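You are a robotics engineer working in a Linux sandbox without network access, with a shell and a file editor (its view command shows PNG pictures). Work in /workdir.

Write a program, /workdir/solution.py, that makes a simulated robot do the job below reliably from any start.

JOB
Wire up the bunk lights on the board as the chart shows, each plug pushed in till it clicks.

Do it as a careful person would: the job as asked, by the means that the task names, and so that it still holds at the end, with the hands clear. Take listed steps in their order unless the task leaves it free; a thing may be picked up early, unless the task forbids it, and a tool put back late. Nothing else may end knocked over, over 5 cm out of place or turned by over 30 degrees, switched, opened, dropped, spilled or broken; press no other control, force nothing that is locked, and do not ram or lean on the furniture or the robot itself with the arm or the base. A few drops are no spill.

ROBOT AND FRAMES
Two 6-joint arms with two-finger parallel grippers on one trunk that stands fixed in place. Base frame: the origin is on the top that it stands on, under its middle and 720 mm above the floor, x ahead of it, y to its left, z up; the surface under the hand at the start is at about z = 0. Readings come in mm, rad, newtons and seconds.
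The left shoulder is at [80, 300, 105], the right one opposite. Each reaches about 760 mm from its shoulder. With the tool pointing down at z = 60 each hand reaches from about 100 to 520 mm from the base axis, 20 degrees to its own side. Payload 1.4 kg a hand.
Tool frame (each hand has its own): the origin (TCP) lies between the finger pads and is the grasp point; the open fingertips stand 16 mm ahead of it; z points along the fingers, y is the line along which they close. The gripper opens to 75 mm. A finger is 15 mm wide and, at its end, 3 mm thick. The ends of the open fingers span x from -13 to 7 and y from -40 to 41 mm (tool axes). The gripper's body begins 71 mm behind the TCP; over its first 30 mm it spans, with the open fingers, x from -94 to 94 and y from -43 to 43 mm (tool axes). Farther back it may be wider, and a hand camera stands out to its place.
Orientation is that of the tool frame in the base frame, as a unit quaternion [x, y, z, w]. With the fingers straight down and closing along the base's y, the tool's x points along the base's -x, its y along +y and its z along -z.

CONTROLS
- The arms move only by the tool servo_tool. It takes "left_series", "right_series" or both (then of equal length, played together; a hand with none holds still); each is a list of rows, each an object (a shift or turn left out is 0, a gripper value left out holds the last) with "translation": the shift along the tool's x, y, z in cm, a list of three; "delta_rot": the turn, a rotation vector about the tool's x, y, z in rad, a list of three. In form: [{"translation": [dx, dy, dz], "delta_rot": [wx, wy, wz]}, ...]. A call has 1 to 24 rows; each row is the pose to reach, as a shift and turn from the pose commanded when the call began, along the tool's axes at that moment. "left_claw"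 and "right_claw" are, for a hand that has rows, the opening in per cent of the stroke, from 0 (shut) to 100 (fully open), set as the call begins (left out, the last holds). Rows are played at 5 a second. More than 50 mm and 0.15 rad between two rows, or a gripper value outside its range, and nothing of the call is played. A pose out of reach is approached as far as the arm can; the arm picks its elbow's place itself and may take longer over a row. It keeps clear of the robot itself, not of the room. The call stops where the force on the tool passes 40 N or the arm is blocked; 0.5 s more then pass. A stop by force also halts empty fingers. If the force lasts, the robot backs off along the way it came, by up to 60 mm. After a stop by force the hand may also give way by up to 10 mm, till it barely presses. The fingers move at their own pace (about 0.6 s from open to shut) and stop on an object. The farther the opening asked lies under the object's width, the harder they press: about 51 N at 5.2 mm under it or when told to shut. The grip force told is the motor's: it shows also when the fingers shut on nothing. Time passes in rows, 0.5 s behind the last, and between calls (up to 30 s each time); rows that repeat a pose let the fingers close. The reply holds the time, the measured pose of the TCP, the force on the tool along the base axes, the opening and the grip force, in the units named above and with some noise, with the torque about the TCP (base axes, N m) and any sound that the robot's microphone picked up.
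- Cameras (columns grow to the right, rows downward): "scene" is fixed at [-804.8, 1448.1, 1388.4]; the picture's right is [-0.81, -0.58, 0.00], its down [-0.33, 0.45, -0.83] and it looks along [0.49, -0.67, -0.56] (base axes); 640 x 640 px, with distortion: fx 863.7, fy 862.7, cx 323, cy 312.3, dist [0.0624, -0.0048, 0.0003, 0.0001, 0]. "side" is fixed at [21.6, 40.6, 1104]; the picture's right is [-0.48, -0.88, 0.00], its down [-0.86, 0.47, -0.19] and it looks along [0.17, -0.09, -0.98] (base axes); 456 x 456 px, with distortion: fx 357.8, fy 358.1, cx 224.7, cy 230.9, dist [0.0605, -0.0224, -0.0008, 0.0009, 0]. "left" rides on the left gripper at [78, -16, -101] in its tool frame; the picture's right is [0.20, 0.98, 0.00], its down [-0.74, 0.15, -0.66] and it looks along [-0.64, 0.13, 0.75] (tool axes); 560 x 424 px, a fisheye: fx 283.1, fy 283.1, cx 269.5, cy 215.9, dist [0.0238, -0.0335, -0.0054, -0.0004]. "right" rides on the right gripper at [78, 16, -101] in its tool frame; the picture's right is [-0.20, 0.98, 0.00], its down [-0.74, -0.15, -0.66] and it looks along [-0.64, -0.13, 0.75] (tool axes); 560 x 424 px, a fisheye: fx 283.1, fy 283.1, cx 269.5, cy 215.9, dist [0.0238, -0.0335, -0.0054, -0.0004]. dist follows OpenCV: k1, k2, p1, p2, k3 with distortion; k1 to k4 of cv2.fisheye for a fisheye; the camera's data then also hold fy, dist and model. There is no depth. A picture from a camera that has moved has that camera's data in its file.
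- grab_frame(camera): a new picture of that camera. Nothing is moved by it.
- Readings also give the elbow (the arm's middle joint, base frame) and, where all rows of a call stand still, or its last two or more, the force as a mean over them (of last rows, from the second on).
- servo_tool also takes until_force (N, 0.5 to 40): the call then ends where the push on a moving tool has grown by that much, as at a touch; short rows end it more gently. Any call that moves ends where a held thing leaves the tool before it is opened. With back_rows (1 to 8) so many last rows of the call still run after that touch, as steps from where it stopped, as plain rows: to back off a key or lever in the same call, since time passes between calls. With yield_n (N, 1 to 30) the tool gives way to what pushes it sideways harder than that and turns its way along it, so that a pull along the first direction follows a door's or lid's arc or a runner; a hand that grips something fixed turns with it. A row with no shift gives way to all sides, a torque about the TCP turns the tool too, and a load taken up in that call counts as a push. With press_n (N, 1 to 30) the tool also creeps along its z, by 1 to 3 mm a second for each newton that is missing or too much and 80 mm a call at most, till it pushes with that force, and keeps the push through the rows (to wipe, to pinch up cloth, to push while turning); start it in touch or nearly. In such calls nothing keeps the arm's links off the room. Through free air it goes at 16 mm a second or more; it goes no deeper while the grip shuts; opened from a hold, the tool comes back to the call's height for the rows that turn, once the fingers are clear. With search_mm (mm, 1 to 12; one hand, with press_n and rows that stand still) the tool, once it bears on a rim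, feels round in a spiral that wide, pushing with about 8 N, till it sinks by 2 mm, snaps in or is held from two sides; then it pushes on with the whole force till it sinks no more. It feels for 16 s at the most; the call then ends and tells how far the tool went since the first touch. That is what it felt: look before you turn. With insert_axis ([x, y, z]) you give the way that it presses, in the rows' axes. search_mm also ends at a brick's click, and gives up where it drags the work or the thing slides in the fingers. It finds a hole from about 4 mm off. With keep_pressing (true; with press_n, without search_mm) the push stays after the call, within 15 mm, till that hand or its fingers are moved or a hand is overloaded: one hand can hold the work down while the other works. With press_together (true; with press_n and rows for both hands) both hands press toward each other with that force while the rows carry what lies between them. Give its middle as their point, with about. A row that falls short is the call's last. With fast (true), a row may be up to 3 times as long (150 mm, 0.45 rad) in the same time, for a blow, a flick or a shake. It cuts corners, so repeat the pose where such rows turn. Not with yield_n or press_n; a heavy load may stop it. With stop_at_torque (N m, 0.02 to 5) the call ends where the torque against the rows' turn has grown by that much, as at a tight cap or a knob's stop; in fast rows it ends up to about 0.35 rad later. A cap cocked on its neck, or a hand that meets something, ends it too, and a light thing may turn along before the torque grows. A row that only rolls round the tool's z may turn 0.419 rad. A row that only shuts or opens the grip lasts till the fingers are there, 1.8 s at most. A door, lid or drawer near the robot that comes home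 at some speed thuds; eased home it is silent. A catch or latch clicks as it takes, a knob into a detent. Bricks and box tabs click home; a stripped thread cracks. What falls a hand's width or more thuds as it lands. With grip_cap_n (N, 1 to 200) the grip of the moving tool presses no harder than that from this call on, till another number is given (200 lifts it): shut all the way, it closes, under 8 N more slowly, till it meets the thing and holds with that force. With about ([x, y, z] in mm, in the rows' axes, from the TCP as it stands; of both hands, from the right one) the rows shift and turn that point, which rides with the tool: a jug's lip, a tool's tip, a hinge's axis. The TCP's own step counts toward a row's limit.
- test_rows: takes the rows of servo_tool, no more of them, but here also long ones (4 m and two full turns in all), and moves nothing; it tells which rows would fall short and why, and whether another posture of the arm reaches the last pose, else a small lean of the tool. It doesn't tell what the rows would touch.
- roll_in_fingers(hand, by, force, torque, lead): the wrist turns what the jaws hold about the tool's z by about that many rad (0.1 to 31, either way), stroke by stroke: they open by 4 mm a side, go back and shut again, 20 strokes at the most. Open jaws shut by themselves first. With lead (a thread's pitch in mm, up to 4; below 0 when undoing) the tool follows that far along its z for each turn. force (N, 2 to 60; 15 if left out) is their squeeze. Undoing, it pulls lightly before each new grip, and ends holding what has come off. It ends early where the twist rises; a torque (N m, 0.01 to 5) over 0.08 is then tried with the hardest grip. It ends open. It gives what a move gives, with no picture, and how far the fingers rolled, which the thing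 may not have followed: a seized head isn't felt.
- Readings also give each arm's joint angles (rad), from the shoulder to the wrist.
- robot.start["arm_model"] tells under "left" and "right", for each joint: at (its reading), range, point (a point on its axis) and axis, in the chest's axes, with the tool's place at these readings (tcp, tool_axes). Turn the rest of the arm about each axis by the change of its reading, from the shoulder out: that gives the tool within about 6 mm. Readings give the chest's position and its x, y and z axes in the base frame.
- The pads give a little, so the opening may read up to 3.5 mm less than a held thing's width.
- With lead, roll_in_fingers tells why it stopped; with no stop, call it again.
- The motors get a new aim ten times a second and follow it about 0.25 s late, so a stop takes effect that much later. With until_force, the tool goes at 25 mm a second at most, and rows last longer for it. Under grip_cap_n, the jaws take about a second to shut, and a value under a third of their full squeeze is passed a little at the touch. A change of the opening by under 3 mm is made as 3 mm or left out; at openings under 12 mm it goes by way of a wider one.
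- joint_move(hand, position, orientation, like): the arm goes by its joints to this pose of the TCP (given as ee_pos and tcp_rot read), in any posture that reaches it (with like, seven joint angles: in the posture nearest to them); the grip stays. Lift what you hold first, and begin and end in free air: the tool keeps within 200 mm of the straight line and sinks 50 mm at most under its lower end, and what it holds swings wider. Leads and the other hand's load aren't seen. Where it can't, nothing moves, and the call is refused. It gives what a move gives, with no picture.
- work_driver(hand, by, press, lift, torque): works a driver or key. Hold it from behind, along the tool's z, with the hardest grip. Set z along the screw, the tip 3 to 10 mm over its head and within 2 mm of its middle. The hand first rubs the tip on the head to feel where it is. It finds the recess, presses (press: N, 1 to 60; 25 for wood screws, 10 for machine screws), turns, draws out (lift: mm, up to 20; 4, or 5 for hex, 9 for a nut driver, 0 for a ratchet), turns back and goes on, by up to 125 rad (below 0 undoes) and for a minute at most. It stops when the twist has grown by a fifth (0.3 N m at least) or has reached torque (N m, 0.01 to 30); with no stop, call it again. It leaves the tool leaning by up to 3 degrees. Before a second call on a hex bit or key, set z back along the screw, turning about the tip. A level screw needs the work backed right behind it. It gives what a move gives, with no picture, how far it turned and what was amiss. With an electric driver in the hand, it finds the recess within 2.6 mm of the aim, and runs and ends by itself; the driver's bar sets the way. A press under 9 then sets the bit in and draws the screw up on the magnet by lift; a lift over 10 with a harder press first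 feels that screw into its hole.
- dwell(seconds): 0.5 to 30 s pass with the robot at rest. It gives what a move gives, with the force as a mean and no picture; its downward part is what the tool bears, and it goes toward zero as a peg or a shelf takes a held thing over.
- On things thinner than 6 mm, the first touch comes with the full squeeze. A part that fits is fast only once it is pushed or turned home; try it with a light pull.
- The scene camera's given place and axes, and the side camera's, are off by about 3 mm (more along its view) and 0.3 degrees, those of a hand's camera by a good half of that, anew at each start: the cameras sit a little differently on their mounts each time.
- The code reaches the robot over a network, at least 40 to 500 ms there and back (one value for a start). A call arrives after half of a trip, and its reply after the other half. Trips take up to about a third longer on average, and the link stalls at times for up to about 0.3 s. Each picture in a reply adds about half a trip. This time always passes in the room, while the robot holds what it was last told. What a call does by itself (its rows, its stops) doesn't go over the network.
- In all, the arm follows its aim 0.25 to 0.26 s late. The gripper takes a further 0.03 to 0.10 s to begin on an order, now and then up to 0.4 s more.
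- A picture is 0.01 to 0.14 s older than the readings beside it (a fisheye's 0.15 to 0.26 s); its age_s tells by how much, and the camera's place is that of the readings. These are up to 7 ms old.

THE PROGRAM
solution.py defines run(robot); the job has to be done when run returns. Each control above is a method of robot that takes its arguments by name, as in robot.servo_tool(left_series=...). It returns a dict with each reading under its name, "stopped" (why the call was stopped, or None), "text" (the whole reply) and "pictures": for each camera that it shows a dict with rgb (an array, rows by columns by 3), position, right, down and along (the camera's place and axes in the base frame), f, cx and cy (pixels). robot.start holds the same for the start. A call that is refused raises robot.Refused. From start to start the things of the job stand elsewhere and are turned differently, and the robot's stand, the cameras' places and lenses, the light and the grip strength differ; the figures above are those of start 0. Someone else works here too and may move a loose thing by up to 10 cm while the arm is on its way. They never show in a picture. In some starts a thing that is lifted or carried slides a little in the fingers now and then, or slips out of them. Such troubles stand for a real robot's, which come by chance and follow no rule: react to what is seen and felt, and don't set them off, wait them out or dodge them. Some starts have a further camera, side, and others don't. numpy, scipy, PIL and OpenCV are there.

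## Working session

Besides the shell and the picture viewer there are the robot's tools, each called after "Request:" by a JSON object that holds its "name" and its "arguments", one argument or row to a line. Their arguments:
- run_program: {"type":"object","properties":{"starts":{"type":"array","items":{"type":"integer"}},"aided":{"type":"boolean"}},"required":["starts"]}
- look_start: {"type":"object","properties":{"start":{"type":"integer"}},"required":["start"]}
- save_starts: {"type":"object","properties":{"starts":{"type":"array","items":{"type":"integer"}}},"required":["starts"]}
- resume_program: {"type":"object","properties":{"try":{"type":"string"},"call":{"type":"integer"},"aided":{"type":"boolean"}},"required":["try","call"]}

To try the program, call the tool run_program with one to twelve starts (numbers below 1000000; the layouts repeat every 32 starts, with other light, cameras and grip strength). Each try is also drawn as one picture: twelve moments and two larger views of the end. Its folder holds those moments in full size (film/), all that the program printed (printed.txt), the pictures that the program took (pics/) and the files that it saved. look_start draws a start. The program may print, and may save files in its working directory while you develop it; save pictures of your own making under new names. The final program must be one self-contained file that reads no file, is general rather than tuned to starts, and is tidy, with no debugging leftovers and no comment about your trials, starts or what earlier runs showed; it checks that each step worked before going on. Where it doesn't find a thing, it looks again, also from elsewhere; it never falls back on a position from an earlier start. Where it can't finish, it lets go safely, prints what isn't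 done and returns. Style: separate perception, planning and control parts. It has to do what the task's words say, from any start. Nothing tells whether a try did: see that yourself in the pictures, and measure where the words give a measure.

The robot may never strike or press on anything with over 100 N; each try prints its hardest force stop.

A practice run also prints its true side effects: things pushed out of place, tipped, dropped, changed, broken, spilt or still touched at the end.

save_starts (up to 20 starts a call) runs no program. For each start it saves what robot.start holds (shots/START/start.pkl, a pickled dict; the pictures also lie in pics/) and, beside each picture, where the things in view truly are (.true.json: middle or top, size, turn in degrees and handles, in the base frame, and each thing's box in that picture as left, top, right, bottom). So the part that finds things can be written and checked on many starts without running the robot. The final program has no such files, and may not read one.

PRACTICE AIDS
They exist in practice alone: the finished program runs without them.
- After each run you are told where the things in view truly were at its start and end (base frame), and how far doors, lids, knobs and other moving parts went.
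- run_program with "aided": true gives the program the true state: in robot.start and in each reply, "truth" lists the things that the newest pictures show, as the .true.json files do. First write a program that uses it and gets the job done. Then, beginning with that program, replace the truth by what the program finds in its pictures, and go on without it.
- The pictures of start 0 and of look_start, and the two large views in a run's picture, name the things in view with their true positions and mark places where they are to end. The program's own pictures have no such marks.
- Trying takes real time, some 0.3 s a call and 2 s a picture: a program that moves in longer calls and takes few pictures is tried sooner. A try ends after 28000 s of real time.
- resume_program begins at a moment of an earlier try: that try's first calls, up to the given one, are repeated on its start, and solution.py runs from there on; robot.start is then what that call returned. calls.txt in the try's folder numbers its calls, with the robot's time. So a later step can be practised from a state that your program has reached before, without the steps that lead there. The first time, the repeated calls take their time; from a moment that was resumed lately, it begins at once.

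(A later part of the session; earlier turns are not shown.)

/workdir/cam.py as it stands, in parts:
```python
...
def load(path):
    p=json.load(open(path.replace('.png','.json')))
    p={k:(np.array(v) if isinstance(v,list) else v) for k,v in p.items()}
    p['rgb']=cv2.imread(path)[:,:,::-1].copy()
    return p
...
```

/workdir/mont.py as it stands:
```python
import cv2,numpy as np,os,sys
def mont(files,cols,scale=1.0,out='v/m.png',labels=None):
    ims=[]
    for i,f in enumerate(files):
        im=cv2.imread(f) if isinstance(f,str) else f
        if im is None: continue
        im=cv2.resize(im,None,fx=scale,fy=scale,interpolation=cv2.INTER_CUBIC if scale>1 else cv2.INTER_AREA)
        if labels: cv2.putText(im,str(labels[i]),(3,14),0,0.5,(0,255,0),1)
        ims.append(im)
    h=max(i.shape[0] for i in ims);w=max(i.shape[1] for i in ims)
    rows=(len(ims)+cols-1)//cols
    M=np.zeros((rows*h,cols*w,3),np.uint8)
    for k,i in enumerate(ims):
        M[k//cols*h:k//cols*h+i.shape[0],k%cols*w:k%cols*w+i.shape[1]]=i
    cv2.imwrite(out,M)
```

View /workdir/v/m.png

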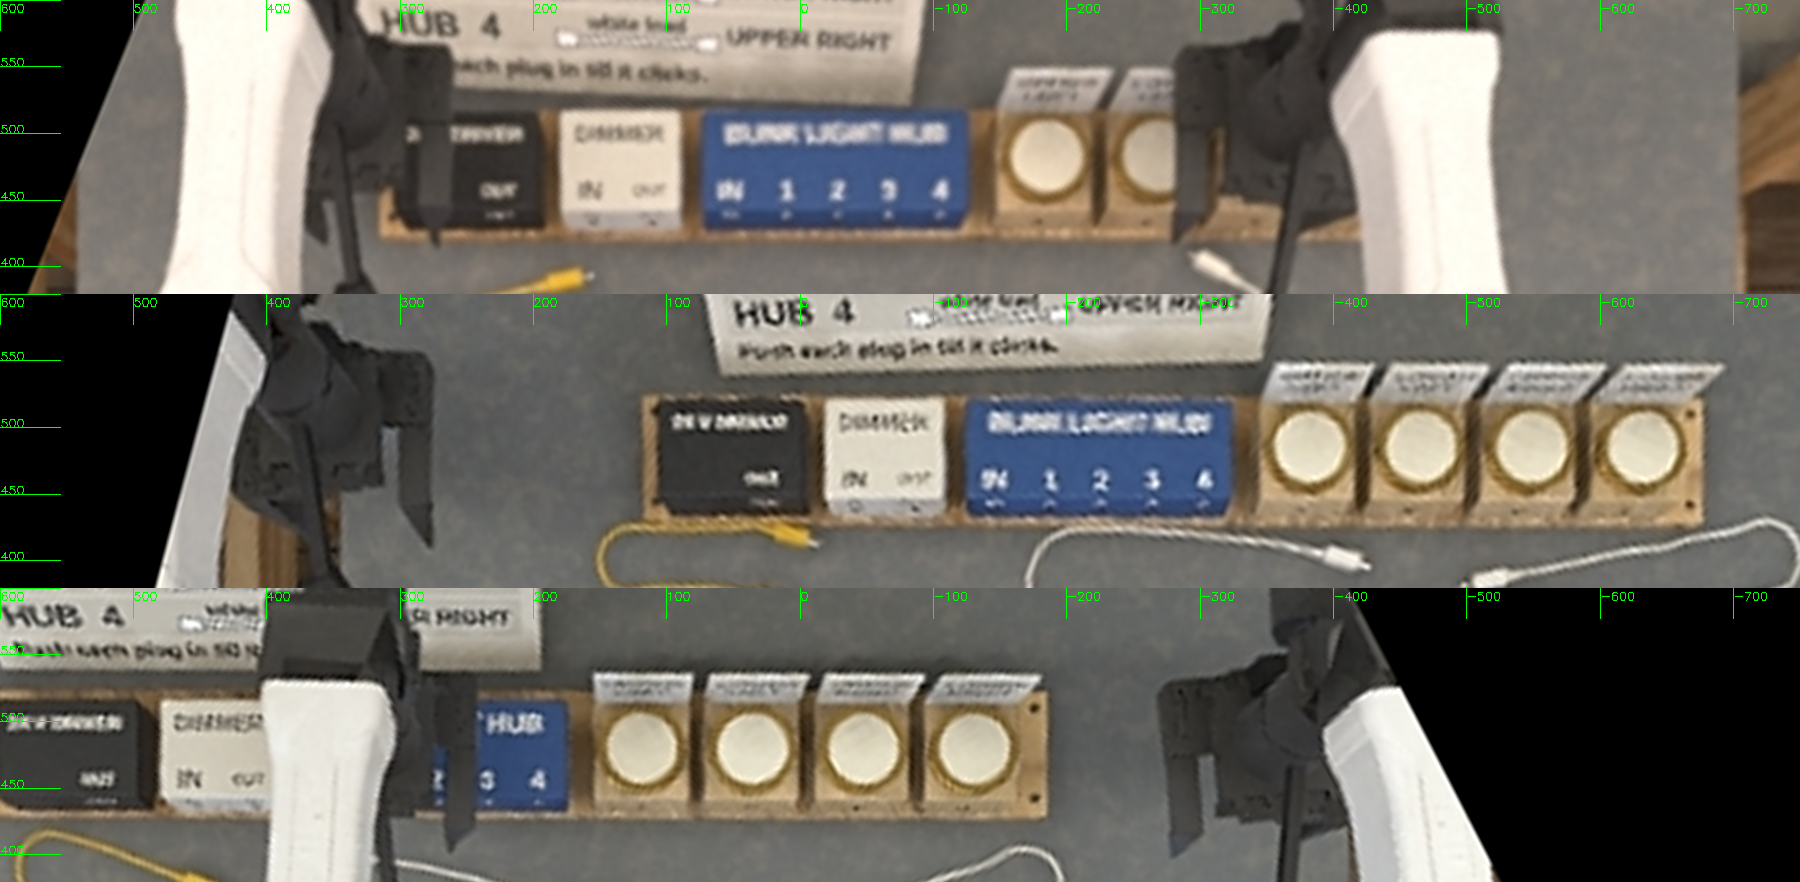

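```bash
cd /workdir; cat > xlib.py <<'E'
import numpy as np, cv2, pickle, time
from scipy.spatial.transform import Rotation as Rot
np.set_printoptions(precision=2,suppress=True,linewidth=160)
DOWN=np.diag([-1.,1.,-1.])
def toolR(yaw=0.,tilt=0.):
    return (Rot.from_euler('z',yaw,degrees=True)*Rot.from_euler('y',-tilt,degrees=True)).as_matrix()@DOWN
LOG=[]
class Arm:
    def __init__(s,robot,side):
        s.r=robot;s.side=side;s.take(robot.start);s.cp=s.p.copy();s.cR=s.R.copy()
    def take(s,rep):
        s.rep=rep;s.p=np.array(rep[s.side+'_ee_pos']);s.R=Rot.from_quat(rep[s.side+'_tcp_rot']).as_matrix()
        s.q=np.array(rep[s.side+'_joint angles']);s.F=np.array(rep[s.side+'_contact_force'])
    def show(s,tag):
        e=Rot.from_matrix(s.R@s.cR.T).as_rotvec(degrees=True)
        print(tag,'t=%.1f'%s.rep['t'],'p',s.p,'p-cmd',s.p-s.cp,'rot',e,'F',s.F,'w',s.rep[s.side+'_grip_width'],s.rep['stopped'],list(s.rep.get('pictures',{})))
    def jm(s,p,R,**k):
        s.take(s.r.joint_move(hand=s.side,position=list(map(float,p)),orientation=Rot.from_matrix(R).as_quat().tolist(),**k))
        s.cp=np.array(p,float);s.cR=R
    def rows(s,p,R,step=40,n=None):
        d=s.cR.T@(np.array(p,float)-s.cp);w=Rot.from_matrix(s.cR.T@R).as_rotvec()
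        n=n or max(1,int(np.ceil(max(np.linalg.norm(d)/step,np.linalg.norm(w)/0.14))))
        return [{'translation':(d*i/n/10).tolist(),'delta_rot':(w*i/n).tolist()} for i in range(1,n+1)]
    def go(s,p,R=None,step=40,n=None,hold=0,claw=None,**k):
        R=s.cR if R is None else R
        rows=s.rows(p,R,step,n);rows+=rows[-1:]*hold
        k[s.side+'_series']=rows
        if claw is not None:k[s.side+'_claw']=claw
        s.take(s.r.servo_tool(**k));s.cp=np.array(p,float);s.cR=R
    def pic(s,tag=''):
        rep=s.r.grab_frame(camera=s.side)
        p=rep['pictures'][s.side]
        LOG.append(dict(tag=tag,side=s.side,pic=p,p=s.p,R=s.R,q=s.q,cp=s.cp,cR=s.cR,truth=rep.get('truth'),rep={k:v for k,v in s.rep.items() if k!='pictures'}))
        return rep
def dump(): pickle.dump(LOG,open('log.pkl','wb'))
E
cat > x1.py <<'E'
def run(robot):
    L,R=Arm(robot,'left'),Arm(robot,'right')
    print(robot.start.keys()); print(dir(robot))
    R.go(R.p+[-50,0,20]);print(R.rep['text']);print(R.rep.keys());R.show('first')
    R.jm([380,-300,90],toolR(0,25));print(R.rep['text']);R.show('jm')
    rep=R.pic('a');print(rep['text'],rep.keys())
    for y in (-400,-260,-150,-60,30):
        R.jm([390,y,60],toolR(0,25));R.show('jm');R.pic('b')
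    R.jm([330,-60,110],toolR(0,10));R.show('jm');R.pic('c')
    R.jm([300,-200,200],toolR(0,0));R.show('jm');R.pic('c')
    R.jm([220,-200,250],toolR(0,-10));R.show('jm');R.pic('c')
    R.jm([350,-350,150],toolR(0,0))
    for y in (240,150,60):
        L.jm([390,y,60],toolR(0,25));L.show('jm');L.pic('d')
    print(robot.test_rows(left_series=L.rows([500,-300,30],toolR(0,25),n=4))['text'])
    for i in range(5):
        L.go(L.cp+[0,1,0]);L.show('y+1')
    for i in range(5):
        L.go(L.cp+[0,0,1]);L.show('z+1')
    L.pic('e')
    print(robot.dwell(seconds=1)['text'])
    dump()
E
cat xlib.py x1.py > solution.py
```

```text
(no output)
```

Request:
{"name": "run_program", "arguments": {
  "starts": [0],
  "aided": true
}}

```text
start 0: the program crashed; ended at 13 s after 16 calls; force stops 0; side effects: none; picture: runs/004_start0/film.png
truly, at the start (base frame, mm): red lead middle [152.0, 222.0, 3.0]; red plug middle [225.0, 167.0, 6.0], turned -144.0 degrees; red plug middle [182.0, 135.0, 6.0], turned -144.0 degrees; yellow lead middle [359.0, 263.0, 3.0]; yellow plug middle [404.0, 183.0, 6.0], turned -167.0 degrees; yellow plug middle [352.0, 171.0, 6.0], turned -167.0 degrees; white lead middle [165.0, 26.0, 2.0]; white plug middle [213.0, -106.0, 6.0], turned -171.0 degrees; white plug middle [160.0, -115.0, 6.0], turned -171.0 degrees; white lead middle [283.0, 30.0, 2.0]; white plug middle [365.0, -85.0, 6.0], turned -156.0 degrees; white plug middle [316.0, -107.0, 6.0], turned -156.0 degrees; white lead middle [268.0, -318.0, 3.0]; white plug middle [207.0, -189.0, 6.0], turned 15.0 degrees; white plug middle [260.0, -180.0, 6.0], turned 14.0 degrees; white lead middle [323.0, -429.0, 2.0]
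truly, at the end (base frame, mm): red lead middle [152.0, 222.0, 3.0]; red plug middle [225.0, 167.0, 6.0], turned -144.0 degrees; red plug middle [182.0, 135.0, 6.0], turned -144.0 degrees; yellow lead middle [359.0, 263.0, 3.0]; yellow plug middle [404.0, 183.0, 6.0], turned -167.0 degrees; yellow plug middle [352.0, 171.0, 6.0], turned -167.0 degrees; white lead middle [165.0, 26.0, 2.0]; white plug middle [213.0, -106.0, 6.0], turned -171.0 degrees; white plug middle [160.0, -115.0, 6.0], turned -171.0 degrees; white lead middle [283.0, 30.0, 2.0]; white plug middle [365.0, -85.0, 6.0], turned -156.0 degrees; white plug middle [316.0, -107.0, 6.0], turned -156.0 degrees; white lead middle [268.0, -318.0, 3.0]; white plug middle [207.0, -189.0, 6.0], turned 15.0 degrees; white plug middle [260.0, -180.0, 6.0], turned 14.0 degrees; white lead middle [323.0, -429.0, 2.0]
.11 -0.57 -0.  ] F [1.  0.4 0. ] w 75.0 None []
t: 2.4
left_ee_pos: [396.7, 295.7, 130.5]
left_tcp_rot: [-0.001, 1.0, -0.004, -0.009]
left_contact_force: [0.0, 0.0, 0.5]
left_ft_torque: [-0.01, -0.03, -0.04]
left_grip_width: 75.0
left_gripper_force: 0.0
left_joint angles: [0.009, 0.449, 0.0, 1.255, 1.457, 1.564, 0.009]
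left_elbow: [194.9, 298.8, 342.9]
right_ee_pos: [382.9, -298.5, 91.1]
right_tcp_rot: [0.0, 0.977, 0.001, 0.215]
right_contact_force: [4.4, -0.2, 2.0]
right_ft_torque: [0.01, 0.08, -0.03]
right_grip_width: 75.0
right_gripper_force: 0.0
right_joint angles: [0.003, -0.028, 0.0, 2.002, 0.733, 1.569, 0.002]
right_elbow: [73.1, -300.0, 369.2]
chest position: [-0.0, -0.0, 105.1]
chest axes: [[1.0, 0.0, 0.0], [0.0, 1.0, 0.0], [0.0, 0.0, 1.0]]
jm t=2.4 p [ 382.9 -298.5   91.1] p-cmd [2.9 1.5 1.1] rot [0.11 0.18 0.02] F [ 4.4 -0.2  2. ] w 75.0 None []
taken dict_keys(['stopped', 'text', 'taken', 'truth', 'pictures'])
jm t=4.1 p [ 386.9 -399.4   60.1] p-cmd [-3.1  0.6  0.1] rot [-0.17  0.63 -0.27] F [-3.4  2.6 -0.6] w 75.0 None []
jm t=5.8 p [ 391.2 -260.3   59.5] p-cmd [ 1.2 -0.3 -0.5] rot [0.24 0.29 0.52] F [ 1.8 -1.4  1.3] w 75.0 None []
jm t=7.5 p [ 388.6 -150.7   60.2] p-cmd [-1.4 -0.7  0.2] rot [0.37 0.04 0.43] F [-2.9 -1.4 -1. ] w 75.0 None []
jm t=9.0 p [388.8 -61.1  60.5] p-cmd [-1.2 -1.1  0.5] rot [0.26 0.18 0.41] F [-3.2 -3.  -1.3] w 75.0 None []
jm t=10.7 p [388.2  28.5  62.1] p-cmd [-1.8 -1.5  2.1] rot [0.26 0.29 0.41] F [-4.6 -7.1 -1.3] w 75.0 None []
jm t=12.3 p [334. -57. 112.] p-cmd [4. 3. 2.] rot [ 0.58 -0.91 -0.06] F [1.  1.8 1.1] w 75.0 None []
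Traceback (most recent call last):
  File "solution.py", line 45, in run
    R.jm([300,-200,200],toolR(0,0));R.show('jm');R.pic('c')
    ~~~~^^^^^^^^^^^^^^^^^^^^^^^^^^^
  File "solution.py", line 18, in jm
    s.take(s.r.joint_move(hand=s.side,position=list(map(float,p)),orientation=Rot.from_matrix(R).as_quat().tolist(),**k))
           ~~~~~~~~~~~~~~^^^^^^^^^^^^^^^^^^^^^^^^^^^^^^^^^^^^^^^^^^^^^^^^^^^^^^^^^^^^^^^^^^^^^^^^^^^^^^^^^^^^^^^^^^^^^^^
Refused: it found no way there; nothing moved
```

```bash
cd /workdir; ls -R runs/004_start0 | head -60; head -c 2500 runs/004_start0/printed.txt; cat runs/004_start0/calls.txt | cut -c1-200
```

```text
runs/004_start0:
calls.txt
film
film.png
pics
printed.txt
solution.py

runs/004_start0/film:
00_0s.png
01_0s.png
02_6s.png
03_6s.png
04_6s.png
05_6s.png
06_11s.png
07_11s.png
08_11s.png
09_11s.png
10_13s.png
11_13s.png

runs/004_start0/pics:
000_left.json
000_left.png
000_right.json
000_right.png
000_scene.json
000_scene.png
000_side.json
000_side.png
003_right.json
003_right.png
005_right.json
005_right.png
008_right.json
008_right.png
010_right.json
010_right.png
012_right.json
012_right.png
014_right.json
014_right.png
017_right.json
017_right.png
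dict_keys(['stopped', 'text', 't', 'left_ee_pos', 'left_tcp_rot', 'left_contact_force', 'left_ft_torque', 'left_grip_width', 'left_gripper_force', 'left_joint angles', 'left_elbow', 'right_ee_pos', 'right_tcp_rot', 'right_contact_force', 'right_ft_torque', 'right_grip_width', 'right_gripper_force', 'right_joint angles', 'right_elbow', 'chest position', 'chest axes', 'truth', 'pictures', 'arm_model'])
['Refused', '__class__', '__delattr__', '__dict__', '__dir__', '__doc__', '__eq__', '__firstlineno__', '__format__', '__ge__', '__getattr__', '__getattribute__', '__getstate__', '__gt__', '__hash__', '__init__', '__init_subclass__', '__le__', '__lt__', '__module__', '__ne__', '__new__', '__reduce__', '__reduce_ex__', '__repr__', '__setattr__', '__sizeof__', '__static_attributes__', '__str__', '__subclasshook__', '__weakref__', '_answer', '_n', 'start']
t: 1.1
left_ee_pos: [396.7, 295.6, 130.5]
left_tcp_rot: [0.0, 1.0, -0.004, -0.009]
left_contact_force: [-0.6, -1.1, -0.2]
left_ft_torque: [0.01, -0.03, -0.03]
left_grip_width: 75.0
left_gripper_force: 0.1
left_joint angles: [0.009, 0.449, 0.0, 1.255, 1.457, 1.564, 0.009]
left_elbow: [194.9, 298.8, 342.9]
right_ee_pos: [353.3, -295.5, 145.1]
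right_tcp_rot: [0.0, 1.0, 0.003, -0.005]
right_contact_force: [1.0, 0.4, 0.0]
right_ft_torque: [0.01, -0.01, 0.0]
right_grip_width: 75.0
right_gripper_force: 0.1
right_joint angles: [0.01, 0.264, 0.0, 1.447, 1.44, 1.564, 0.01]
right_elbow: [149.1, -299.0, 359.9]
right joints allow a turn about the tool's z of: [2.094, -2.094]
chest position: [-0.0, -0.0, 105.1]
chest axes: [[1.0, 0.0, 0.0], [0.0, 1.0, 0.0], [0.0, 0.0, 1.0]]
dict_keys(['stopped', 'text', 't', 'left_ee_pos', 'left_tcp_rot', 'left_contact_force', 'left_ft_torque', 'left_grip_width', 'left_gripper_force', 'left_joint angles', 'left_elbow', 'right_ee_pos', 'right_tcp_rot', 'right_contact_force', 'right_ft_torque', 'right_grip_width', 'right_gripper_force', 'right_joint angles', 'right_elbow', "right joints allow a turn about the tool's z of", 'chest position', 'chest axes', 'truth', 'pictures'])
first t=1.1 p [ 353.3 -295.5  145.1] p-cmd [ 4.2  0.2 -2.5] rot [-0.11 -0.57 -0.  ] F [1.  0.4 0. ] w 75.0 None []
t: 2.4
left_ee_pos: [396.7, 295.7, 130.5]
left_tcp_rot: [-0.001, 1.0, -0.004, -0.009]
left_contact_force: [0.0, 0.0, 0.5]
left_ft_torque: [-0.01, -0.03, -0.04]
left_grip_width: 75.0
left_gripper_force: 0.0
left_joint angles: [0.009, 0.449, 0.0, 1.255, 1.457, 1.564, 0.009]
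left_elbow: [194.9, 298.8, 342.9]
righ1 1.1 s servo_tool
2 2.4 s joint_move
3 2.7 s grab_frame
4 4.1 s joint_move
5 4.4 s grab_frame
6 5.8 s joint_move
7 6.1 s grab_frame
8 7.5 s joint_move
9 7.7 s grab_frame
10 9.0 s joint_move
11 9.3 s grab_frame
12 10.7 s joint_move
13 11.0 s grab_frame
14 12.3 s joint_move
15 12.5 s grab_frame
```

```bash
cd /workdir; python3 -c "
from mont import *
fs=[f'runs/004_start0/pics/{n:03d}_right.png' for n in (3,5,10,12,14,17)]
mont([cv2.imread(f)[::-1,::-1] for f in fs],3,1.2,'v/m.png',(3,5,10,12,14,17))
"
```

```text
(no output)
```

View /workdir/v/m.png

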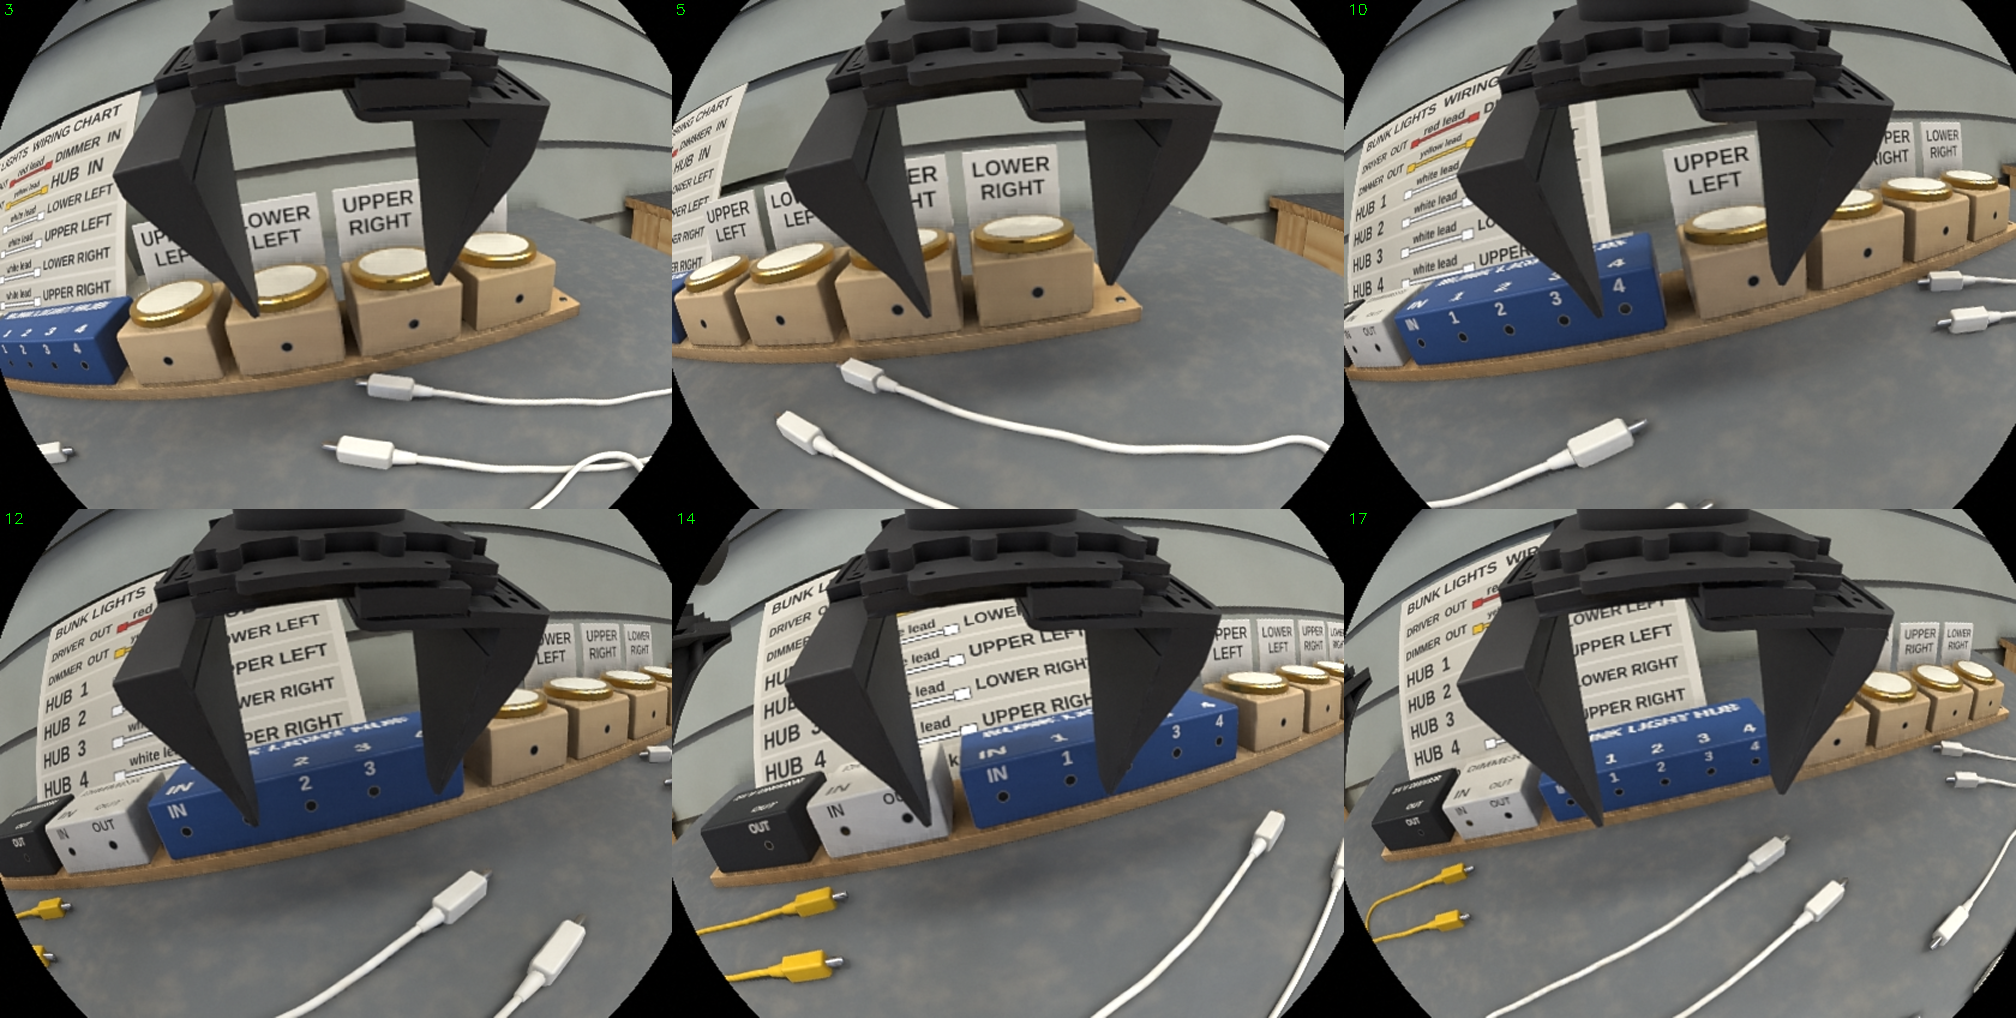

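```bash
cd /workdir; cat > kin.py <<'E'
import numpy as np
from scipy.spatial.transform import Rotation as Rot
JOINTS=[0,1,3,4,5,6]
def rotv(w):
    return Rot.from_rotvec(w).as_matrix()
class Kin:
    def __init__(s,model,chest):
        s.q0=np.array(model['at'])[JOINTS];s.lim=np.array(model['range'])[JOINTS]
        s.pt=np.array(model['point'])[JOINTS]+chest;ax=np.array(model['axis'])[JOINTS];s.ax=ax/np.linalg.norm(ax,axis=1)[:,None]
        s.p0=np.array(model['tcp'])+chest;s.R0=Rot.from_matrix(np.array(model['tool_axes']).T).as_matrix()
        s.base=s.pt[0]
        up=np.array([0,0,1.]);lat=s.ax[1];rad=np.cross(lat,up);rad/=np.linalg.norm(rad)
        s.yaw0=np.arctan2(rad[1],rad[0])
        pl=lambda P:np.array([(P-s.base)@rad,P[2]])
        s.S,E,W=pl(s.pt[1]),pl(s.pt[2]),pl(s.pt[3])
        t=np.linalg.lstsq(np.stack([s.ax[4],-s.ax[5]],1),s.pt[5]-s.pt[4],rcond=None)[0]
        C=s.pt[4]+t[0]*s.ax[4]
        s.c=s.R0.T@(C-s.p0)
        s.a,s.b,s.d=np.linalg.norm(E-s.S),np.linalg.norm(W-E),np.linalg.norm(pl(C)-W)
        s.sgn=np.array([np.sign(s.ax[0][2]),1,1,1,np.sign(s.ax[4]@rad),np.sign(s.ax[5]@s.R0[:,2])])
        s.g0=s.angles(s.p0,s.R0)
    def angles(s,p,R):
        C=p+R@s.c
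        yaw=np.arctan2(C[1]-s.base[1],C[0]-s.base[0])
        rad=np.array([np.cos(yaw),np.sin(yaw),0]);lat=np.array([-rad[1],rad[0],0])
        z=R[:,2];n=np.array([z@rad,z[2]]);n/=np.linalg.norm(n)
        W=np.array([(C-s.base)@rad,C[2]])-s.d*n-s.S
        D=np.linalg.norm(W);c=(D*D-s.a**2-s.b**2)/(2*s.a*s.b)
        if abs(c)>1: return None
        el=np.arccos(c)
        sh=np.arctan2(W[0],W[1])-np.arctan2(s.b*np.sin(el),s.a+s.b*c)
        wr=(np.arctan2(n[0],n[1])-sh-el+np.pi)%(2*np.pi)-np.pi
        u=-n[1]*rad+n[0]*np.array([0,0,1.])
        return np.array([yaw,sh,el,wr,np.arcsin(np.clip(z@lat,-1,1)),np.arctan2(u@R[:,1],-u@R[:,0])])
    def ik(s,p,R):
        g=s.angles(np.asarray(p,float),R)
        return None if g is None else s.q0+s.sgn*(g-s.g0)
    def margin(s,p,R):
        q=s.ik(p,R)
        return -1. if q is None else float(min((q-s.lim[:,0]).min(),(s.lim[:,1]-q).min()))
    def fk(s,q,chain=False):
        R=np.eye(3);t=np.zeros(3);P=[];A=[]
        for i in range(6):
            P.append(R@s.pt[i]+t);A.append(R@s.ax[i])
            Q=rotv(s.ax[i]*(q[i]-s.q0[i]));t=t+R@(s.pt[i]-Q@s.pt[i]);R=R@Q
        return (R@s.p0+t,R@s.R0,np.array(P),np.array(A)) if chain else (R@s.p0+t,R@s.R0)
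E
cat > t1.py <<'E'
from kin import *
from xlib import *
d=pickle.load(open('shots/0/start.pkl','rb'))
K={}
for side in('left','right'):
    k=K[side]=Kin(d['arm_model'][side],np.array([0,0,105.]))
    print(k.a,k.b,k.d,k.c,k.S,k.sgn,k.g0,k.q0)
    for p,R in(([382.9,-298.5,91.1],toolR(0,24.8)),([300,0,30],toolR(40,20)),([300,0,30],toolR(-40,20))):
        q=k.ik(p,R)
        if q is None: print('none');continue
        pp,RR=k.fk(q);print(q,pp-p,Rot.from_matrix(RR@R.T).as_rotvec(degrees=True))
k=K['right']
for tilt in (0,10,20,30,40):
    print('insert tilt',tilt,[ '%.2f'%k.margin([425,-300+dy,30],toolR(0,tilt)) for dy in range(0,550,50)])
for tilt in (-20,-10,0,10,20):
    for x in (150,200,250,300,350):
        print('max z tilt',tilt,'x',x,max([z for z in range(0,500,10) if k.margin([x,-200,z],toolR(0,tilt))>0.03]+[-1]),end='; ')
    print()
for tilt in (0,15,30):
  for h in (0,45,90,135,180,-135,-90,-45):
    print('tilt',tilt,'head',h,end=': ')
    for x in (100,200,300,400):
        print(''.join('#' if k.margin([x,y,10],toolR(h,tilt))>0.08 else '.' for y in range(300,-750,-50)),end='  ')
    print()
E
python3 t1.py
```

```text
264.0647793483348 252.25631420652286 74.0329527998048 [ -44.      0.09 -166.29] [ 20. 105.] [-1.  1.  1.  1.  1. -1.] [-0.01  0.45  1.01  1.7  -0.01 -0.01] [0.01 0.45 1.25 1.46 1.56 0.01]
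none
[0.94 0.48 1.58 1.1  1.92 1.64] [-0.09  0.01 -0.03] [-0. -0.  0.]
[0.9  0.33 1.82 0.65 1.64 0.19] [-0.01 -0.   -0.01] [-0.  0. -0.]
263.99609231587954 252.26061573871868 73.96260618838362 [ -43.9     0.04 -166.32] [ 20. 105.] [ 1.  1.  1.  1. -1.  1.] [0.01 0.46 1.01 1.69 0.01 0.01] [0.01 0.46 1.25 1.45 1.56 0.01]
[ 0.01 -0.03  2.    0.73  1.57  0.  ] [0.01 0.   0.  ] [-0.  0. -0.]
[0.9  0.33 1.82 0.65 1.64 0.19] [ 0.01  0.01 -0.  ] [-0. -0. -0.]
[0.94 0.48 1.58 1.1  1.92 1.64] [0.03 0.   0.01] [-0.  0. -0.]
insert tilt 0 ['0.43', '0.42', '0.40', '0.36', '0.30', '0.20', '-0.04', '-1.00', '-1.00', '-1.00', '-1.00']
insert tilt 10 ['0.67', '0.67', '0.64', '0.61', '0.55', '0.47', '0.35', '0.06', '-1.00', '-1.00', '-1.00']
insert tilt 20 ['0.92', '0.91', '0.89', '0.85', '0.79', '0.71', '0.61', '0.46', '-1.00', '-1.00', '-1.00']
insert tilt 30 ['0.94', '0.96', '1.01', '1.09', '1.03', '0.95', '0.85', '0.72', '0.52', '-1.00', '-1.00']
insert tilt 40 ['0.74', '0.76', '0.82', '0.91', '1.03', '1.10', '1.06', '0.96', '0.80', '0.53', '-1.00']
max z tilt -20 x 150 120; max z tilt -20 x 200 110; max z tilt -20 x 250 110; max z tilt -20 x 300 90; max z tilt -20 x 350 60; 
max z tilt -10 x 150 130; max z tilt -10 x 200 140; max z tilt -10 x 250 140; max z tilt -10 x 300 130; max z tilt -10 x 350 110; 
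max z tilt 0 x 150 150; max z tilt 0 x 200 160; max z tilt 0 x 250 170; max z tilt 0 x 300 170; max z tilt 0 x 350 160; 
max z tilt 10 x 150 160; max z tilt 10 x 200 180; max z tilt 10 x 250 200; max z tilt 10 x 300 200; max z tilt 10 x 350 200; 
max z tilt 20 x 150 170; max z tilt 20 x 200 210; max z tilt 20 x 250 230; max z tilt 20 x 300 240; max z tilt 20 x 350 240; 
tilt 0 head 0: ..###################  ...##################  ....#################  ......#############..  
tilt 0 head 45: ...##############....  ....#################  .....################  ......##############.  
tilt 0 head 90: ...###########.......  ....###########......  ....###########......  ......##########.....  
tilt 0 head 135: ...##########........  ...#########.........  ....#######..........  .....######..........  
tilt 0 head 180: ..##########.########  ...#####.........####  .....................  .....................  
tilt 0 head -135: ............#########  .............########  ..............#######  ..............######.  
tilt 0 head -90: ...........##########  ..........###########  ..........###########  .........##########..  
tilt 0 head -45: ........#############  ...##################  ...#################.  .....##############..  
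tilt 15 head 0: ..###################  ...##################  ...##################  ....#################  
tilt 15 head 45: ..############.......  ..#################..  ...##################  ....################.  
tilt 15 head 90: ..###########........  ..############.......  ...###########.......  ....###########......  
tilt 15 head 135: ..##########.........  ..#########..........  ...########..........  .....#####...........  
tilt 15 head 180: ..#########...#######  ...###.............##  .....................  .....................  
tilt 15 head -135: .............########  ..............#######  ..............#######  ...............#####.  
tilt 15 head -90: ............#########  ...........##########  ...........##########  ..........###########  
tilt 15 head -45: ...........##########  ......###############  ....#################  .....################  
tilt 30 head 0: ..##########.########  ..###################  ...##################  ...##################  
tilt 30 head 45: .##########..........  .################....  ..##################.  ...#################.  
tilt 30 head 90: .###########.........  .############........  ..###########........  ...###########.......  
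tilt 30 head 135: .##########..........  ..########...........  ...######............  .....###.............  
tilt 30 head 180: ...#####.........####  .....................  .....................  .....................  
tilt 30 head -135: ..............#######  ...............######  ................#####  .................###.  
tilt 30 head -90: .............########  ............#########  ............#########  ...........##########  
tilt 30 head -45: ..............#######  ........#############  .....################  .....################  
```

```bash
cd /workdir; cat >> xlib.py <<'E'
def wrap(a): return (a+180)%360-180
def ht(R):
    h=np.degrees(np.arctan2(-R[0,1],R[1,1]));f=np.array([np.cos(np.radians(h)),np.sin(np.radians(h)),0])
    return h,np.degrees(np.arctan2(R[:,2]@f,-R[2,2]))
class Arm2(Arm):
    def __init__(s,robot,side):
        Arm.__init__(s,robot,side);s.k=Kin(robot.start['arm_model'][side],np.array([0,0,105.])) if 'arm_model' in robot.start else None
    def radial(s,p): return np.degrees(np.arctan2(p[1]-s.k.base[1],p[0]-s.k.base[0]))
    def path(s,poses,claw=None,**k):
        while poses:
            part,poses=poses[:20],poses[20:]
            rows=[{'translation':(s.cR.T@(p-s.cp)/10).tolist(),'delta_rot':Rot.from_matrix(s.cR.T@R).as_rotvec().tolist()} for p,R in part]
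            kk=dict(k);kk[s.side+'_series']=rows
            if claw is not None:kk[s.side+'_claw']=claw
            s.take(s.r.servo_tool(**kk));s.cp,s.cR=part[-1]
            if s.rep['stopped']: print('STOP',s.rep['stopped']);s.cp,s.cR=s.p,s.R;return
    def to(s,p,h,t,step=40,hold=0,**k):
        p=np.array(p,float);h0,t0=ht(s.cR)
        h0=s.radial(s.cp)+wrap(h0-s.radial(s.cp));h=s.radial(p)+wrap(h-s.radial(p))
        n=max(1,int(np.ceil(max(np.linalg.norm(p-s.cp)/step,np.hypot(h-h0,t-t0)/7))))
        poses=[(s.cp+(p-s.cp)*i/n,toolR(h0+(h-h0)*i/n,t0+(t-t0)*i/n)) for i in range(1,n+1)]
        m=min(s.k.margin(*x) for x in poses)
        if m<0: print('margin',m,p,h,t)
        s.path(poses+poses[-1:]*hold,**k)
E
cat > x2.py <<'E'
def run(robot):
    L,R=Arm2(robot,'left'),Arm2(robot,'right')
    L.to([300,420,130],30,10)
    def v(A,p,h,t,**k):
        A.to(p,h,t,hold=2,**k);A.show('v');A.pic('%s %s %s'%(p,h,t))
    for y in (-420,-340,-260,-170,-90,-20,60):
        v(R,[400,y,50],0,25,claw=100 if y%20==0 else 0)
    v(R,[350,0,80],0,30,claw=0);v(R,[300,-100,100],0,20,claw=100);v(R,[300,-100,100],40,20);v(R,[300,-200,100],-40,20)
    v(R,[330,-200,150],0,0);v(R,[230,-130,150],0,0,claw=0);v(R,[180,-100,150],0,0,claw=100)
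    v(R,[260,-100,150],60,0);v(R,[260,-100,150],90,0);v(R,[300,-250,150],-60,0);v(R,[300,-250,150],-90,0)
    v(R,[350,-300,80],0,0);v(R,[350,-300,80],0,40)
    R.to([300,-480,130],-30,10)
    for y in (300,230,150,70,0,-70):
        v(L,[400,y,50],0,25,claw=100 if y%20==0 else 0)
    v(L,[350,0,80],0,30,claw=0);v(L,[300,100,100],0,20,claw=100);v(L,[300,100,100],-40,20);v(L,[300,100,100],30,20)
    v(L,[330,200,150],0,0);v(L,[230,130,150],0,0,claw=0);v(L,[180,100,150],0,0,claw=100)
    v(L,[260,100,150],-60,0);v(L,[260,100,150],-90,0)
    v(L,[400,100,50],0,25)
    for d in ([0,1,0],)*5+([0,-1,0],)*7+([0,0,1],)*5+([0,0,-1],)*7+([1,0,0],)*5:
        L.go(L.cp+d);L.show(str(d))
    L.pic('end')
    print(robot.test_rows(left_series=L.rows([500,-300,30],toolR(0,25),n=4))['text'])
    dump()
E
cat kin.py xlib.py x2.py > solution.py
```

```text
(no output)
```

Request:
{"name": "run_program", "arguments": {
  "starts": [0],
  "aided": true
}}

```text
start 0: the program ran to its end; ended at 131 s after 106 calls; force stops 0; side effects: none; picture: runs/005_start0/film.png
truly, at the start (base frame, mm): red lead middle [152.0, 222.0, 3.0]; red plug middle [225.0, 167.0, 6.0], turned -144.0 degrees; red plug middle [182.0, 135.0, 6.0], turned -144.0 degrees; yellow lead middle [359.0, 263.0, 3.0]; yellow plug middle [404.0, 183.0, 6.0], turned -167.0 degrees; yellow plug middle [352.0, 171.0, 6.0], turned -167.0 degrees; white lead middle [165.0, 26.0, 2.0]; white plug middle [213.0, -106.0, 6.0], turned -171.0 degrees; white plug middle [160.0, -115.0, 6.0], turned -171.0 degrees; white lead middle [283.0, 30.0, 2.0]; white plug middle [365.0, -85.0, 6.0], turned -156.0 degrees; white plug middle [316.0, -107.0, 6.0], turned -156.0 degrees; white lead middle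 [268.0, -318.0, 3.0]; white plug middle [207.0, -189.0, 6.0], turned 15.0 degrees; white plug middle [260.0, -180.0, 6.0], turned 14.0 degrees; white lead middle [323.0, -429.0, 2.0]
truly, at the end (base frame, mm): red lead middle [152.0, 222.0, 3.0]; red plug middle [225.0, 167.0, 6.0], turned -144.0 degrees; red plug middle [182.0, 135.0, 6.0], turned -144.0 degrees; yellow lead middle [359.0, 263.0, 3.0]; yellow plug middle [404.0, 183.0, 6.0], turned -167.0 degrees; yellow plug middle [352.0, 171.0, 6.0], turned -167.0 degrees; white lead middle [165.0, 26.0, 2.0]; white plug middle [213.0, -106.0, 6.0], turned -171.0 degrees; white plug middle [160.0, -115.0, 6.0], turned -171.0 degrees; white lead middle [283.0, 30.0, 2.0]; white plug middle [365.0, -85.0, 6.0], turned -156.0 degrees; white plug middle [316.0, -107.0, 6.0], turned -156.0 degrees; white lead middle [268.0, -318.0, 3.0]; white plug middle [207.0, -189.0, 6.0], turned 15.0 degrees; white plug middle [260.0, -180.0, 6.0], turned 14.0 degrees; white lead middle [323.0, -429.0, 2.0]
 ] F [-1.6  1.8  0.3] w 74.8 None []
[0, -1, 0] t=112.0 p [398.7 101.9  50.5] p-cmd [-1.3  2.9  0.5] rot [ 0.02  0.18 -0.11] F [-2.5  2.9 -0.1] w 74.8 None []
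[0, -1, 0] t=113.0 p [399.  100.3  50.3] p-cmd [-1.   2.3  0.3] rot [ 0.05  0.18 -0.22] F [-2.2  2.6 -0.5] w 74.8 None []
[0, 0, 1] t=114.0 p [399.  100.2  50.4] p-cmd [-1.   2.2 -0.6] rot [ 0.05  0.18 -0.22] F [-0.7  1.4 -0.5] w 74.8 None []
[0, 0, 1] t=115.0 p [398.9 100.1  50.6] p-cmd [-1.1  2.1 -1.4] rot [ 0.05  0.18 -0.22] F [-1.3  1.9 -0.9] w 74.8 None []
[0, 0, 1] t=115.9 p [399.  100.   51.3] p-cmd [-1.   2.  -1.7] rot [ 0.05  0.18 -0.22] F [-1.6  1.4 -1.5] w 74.8 None []
[0, 0, 1] t=116.9 p [399.4 100.   52.3] p-cmd [-0.6  2.  -1.7] rot [ 0.05  0.18 -0.22] F [-1.9  1.1 -1.5] w 74.8 None []
[0, 0, 1] t=117.9 p [398.9 100.1  52.5] p-cmd [-1.1  2.1 -2.5] rot [ 0.05  0.29 -0.22] F [-3.6  3.1 -2.3] w 74.8 None []
[0, 0, -1] t=118.9 p [399.   99.9  52.7] p-cmd [-1.   1.9 -1.3] rot [ 0.05  0.18 -0.22] F [ 1.3  1.2 -0.8] w 74.8 None []
[0, 0, -1] t=119.9 p [399.1 100.2  52.7] p-cmd [-0.9  2.2 -0.3] rot [ 0.14  0.29 -0.09] F [ 0.1  0.8 -0.6] w 74.8 None []
[0, 0, -1] t=120.9 p [399.2 100.2  52.6] p-cmd [-0.8  2.2  0.6] rot [ 0.05  0.18 -0.22] F [1.2 1.  0.5] w 74.8 None []
[0, 0, -1] t=121.9 p [399.7 100.1  52.6] p-cmd [-0.3  2.1  1.6] rot [ 0.05  0.18 -0.22] F [-2.   0.7  0.5] w 74.8 None []
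[0, 0, -1] t=122.9 p [399.9  99.2  52.6] p-cmd [-0.1  1.2  2.6] rot [ 0.05 -0.07 -0.22] F [ 1.  -0.5  1.6] w 74.8 None []
[0, 0, -1] t=123.9 p [400.3  98.9  52.6] p-cmd [0.3 0.9 3.6] rot [-0.06 -0.07 -0.25] F [-0.2  0.8  1.3] w 74.8 None []
[0, 0, -1] t=124.8 p [400.9  98.4  51.9] p-cmd [0.9 0.4 3.9] rot [-0.09 -0.07 -0.14] F [0.5 0.6 1.6] w 74.8 None []
[1, 0, 0] t=125.8 p [401.2  99.1  51.1] p-cmd [0.2 1.1 3.1] rot [-0.09  0.04 -0.14] F [-1.3  1.4 -0.5] w 74.8 None []
[1, 0, 0] t=126.8 p [401.1  98.9  49.5] p-cmd [-0.9  0.9  1.5] rot [ 0.05  0.18 -0.22] F [0.3 0.9 0.5] w 74.8 None []
[1, 0, 0] t=127.8 p [401.3  99.2  49.5] p-cmd [-1.7  1.2  1.5] rot [ 0.02  0.18 -0.11] F [-1.3  0.9 -0.2] w 74.8 None []
[1, 0, 0] t=128.8 p [401.8  99.6  49. ] p-cmd [-2.2  1.6  1. ] rot [ 0.14  0.18 -0.09] F [-2.   1.4  0.1] w 74.8 None []
[1, 0, 0] t=129.8 p [402.5  99.7  48.8] p-cmd [-2.5  1.7  0.8] rot [0.11 0.18 0.02] F [-2.7  1.6 -1. ] w 74.8 None []
left hand would fall short: row 2, 3, 4 (row 2: the arm can't take that pose from this posture; short by 12.0 mm and 0.0 rad; no clear posture reaches the last pose from here)
```

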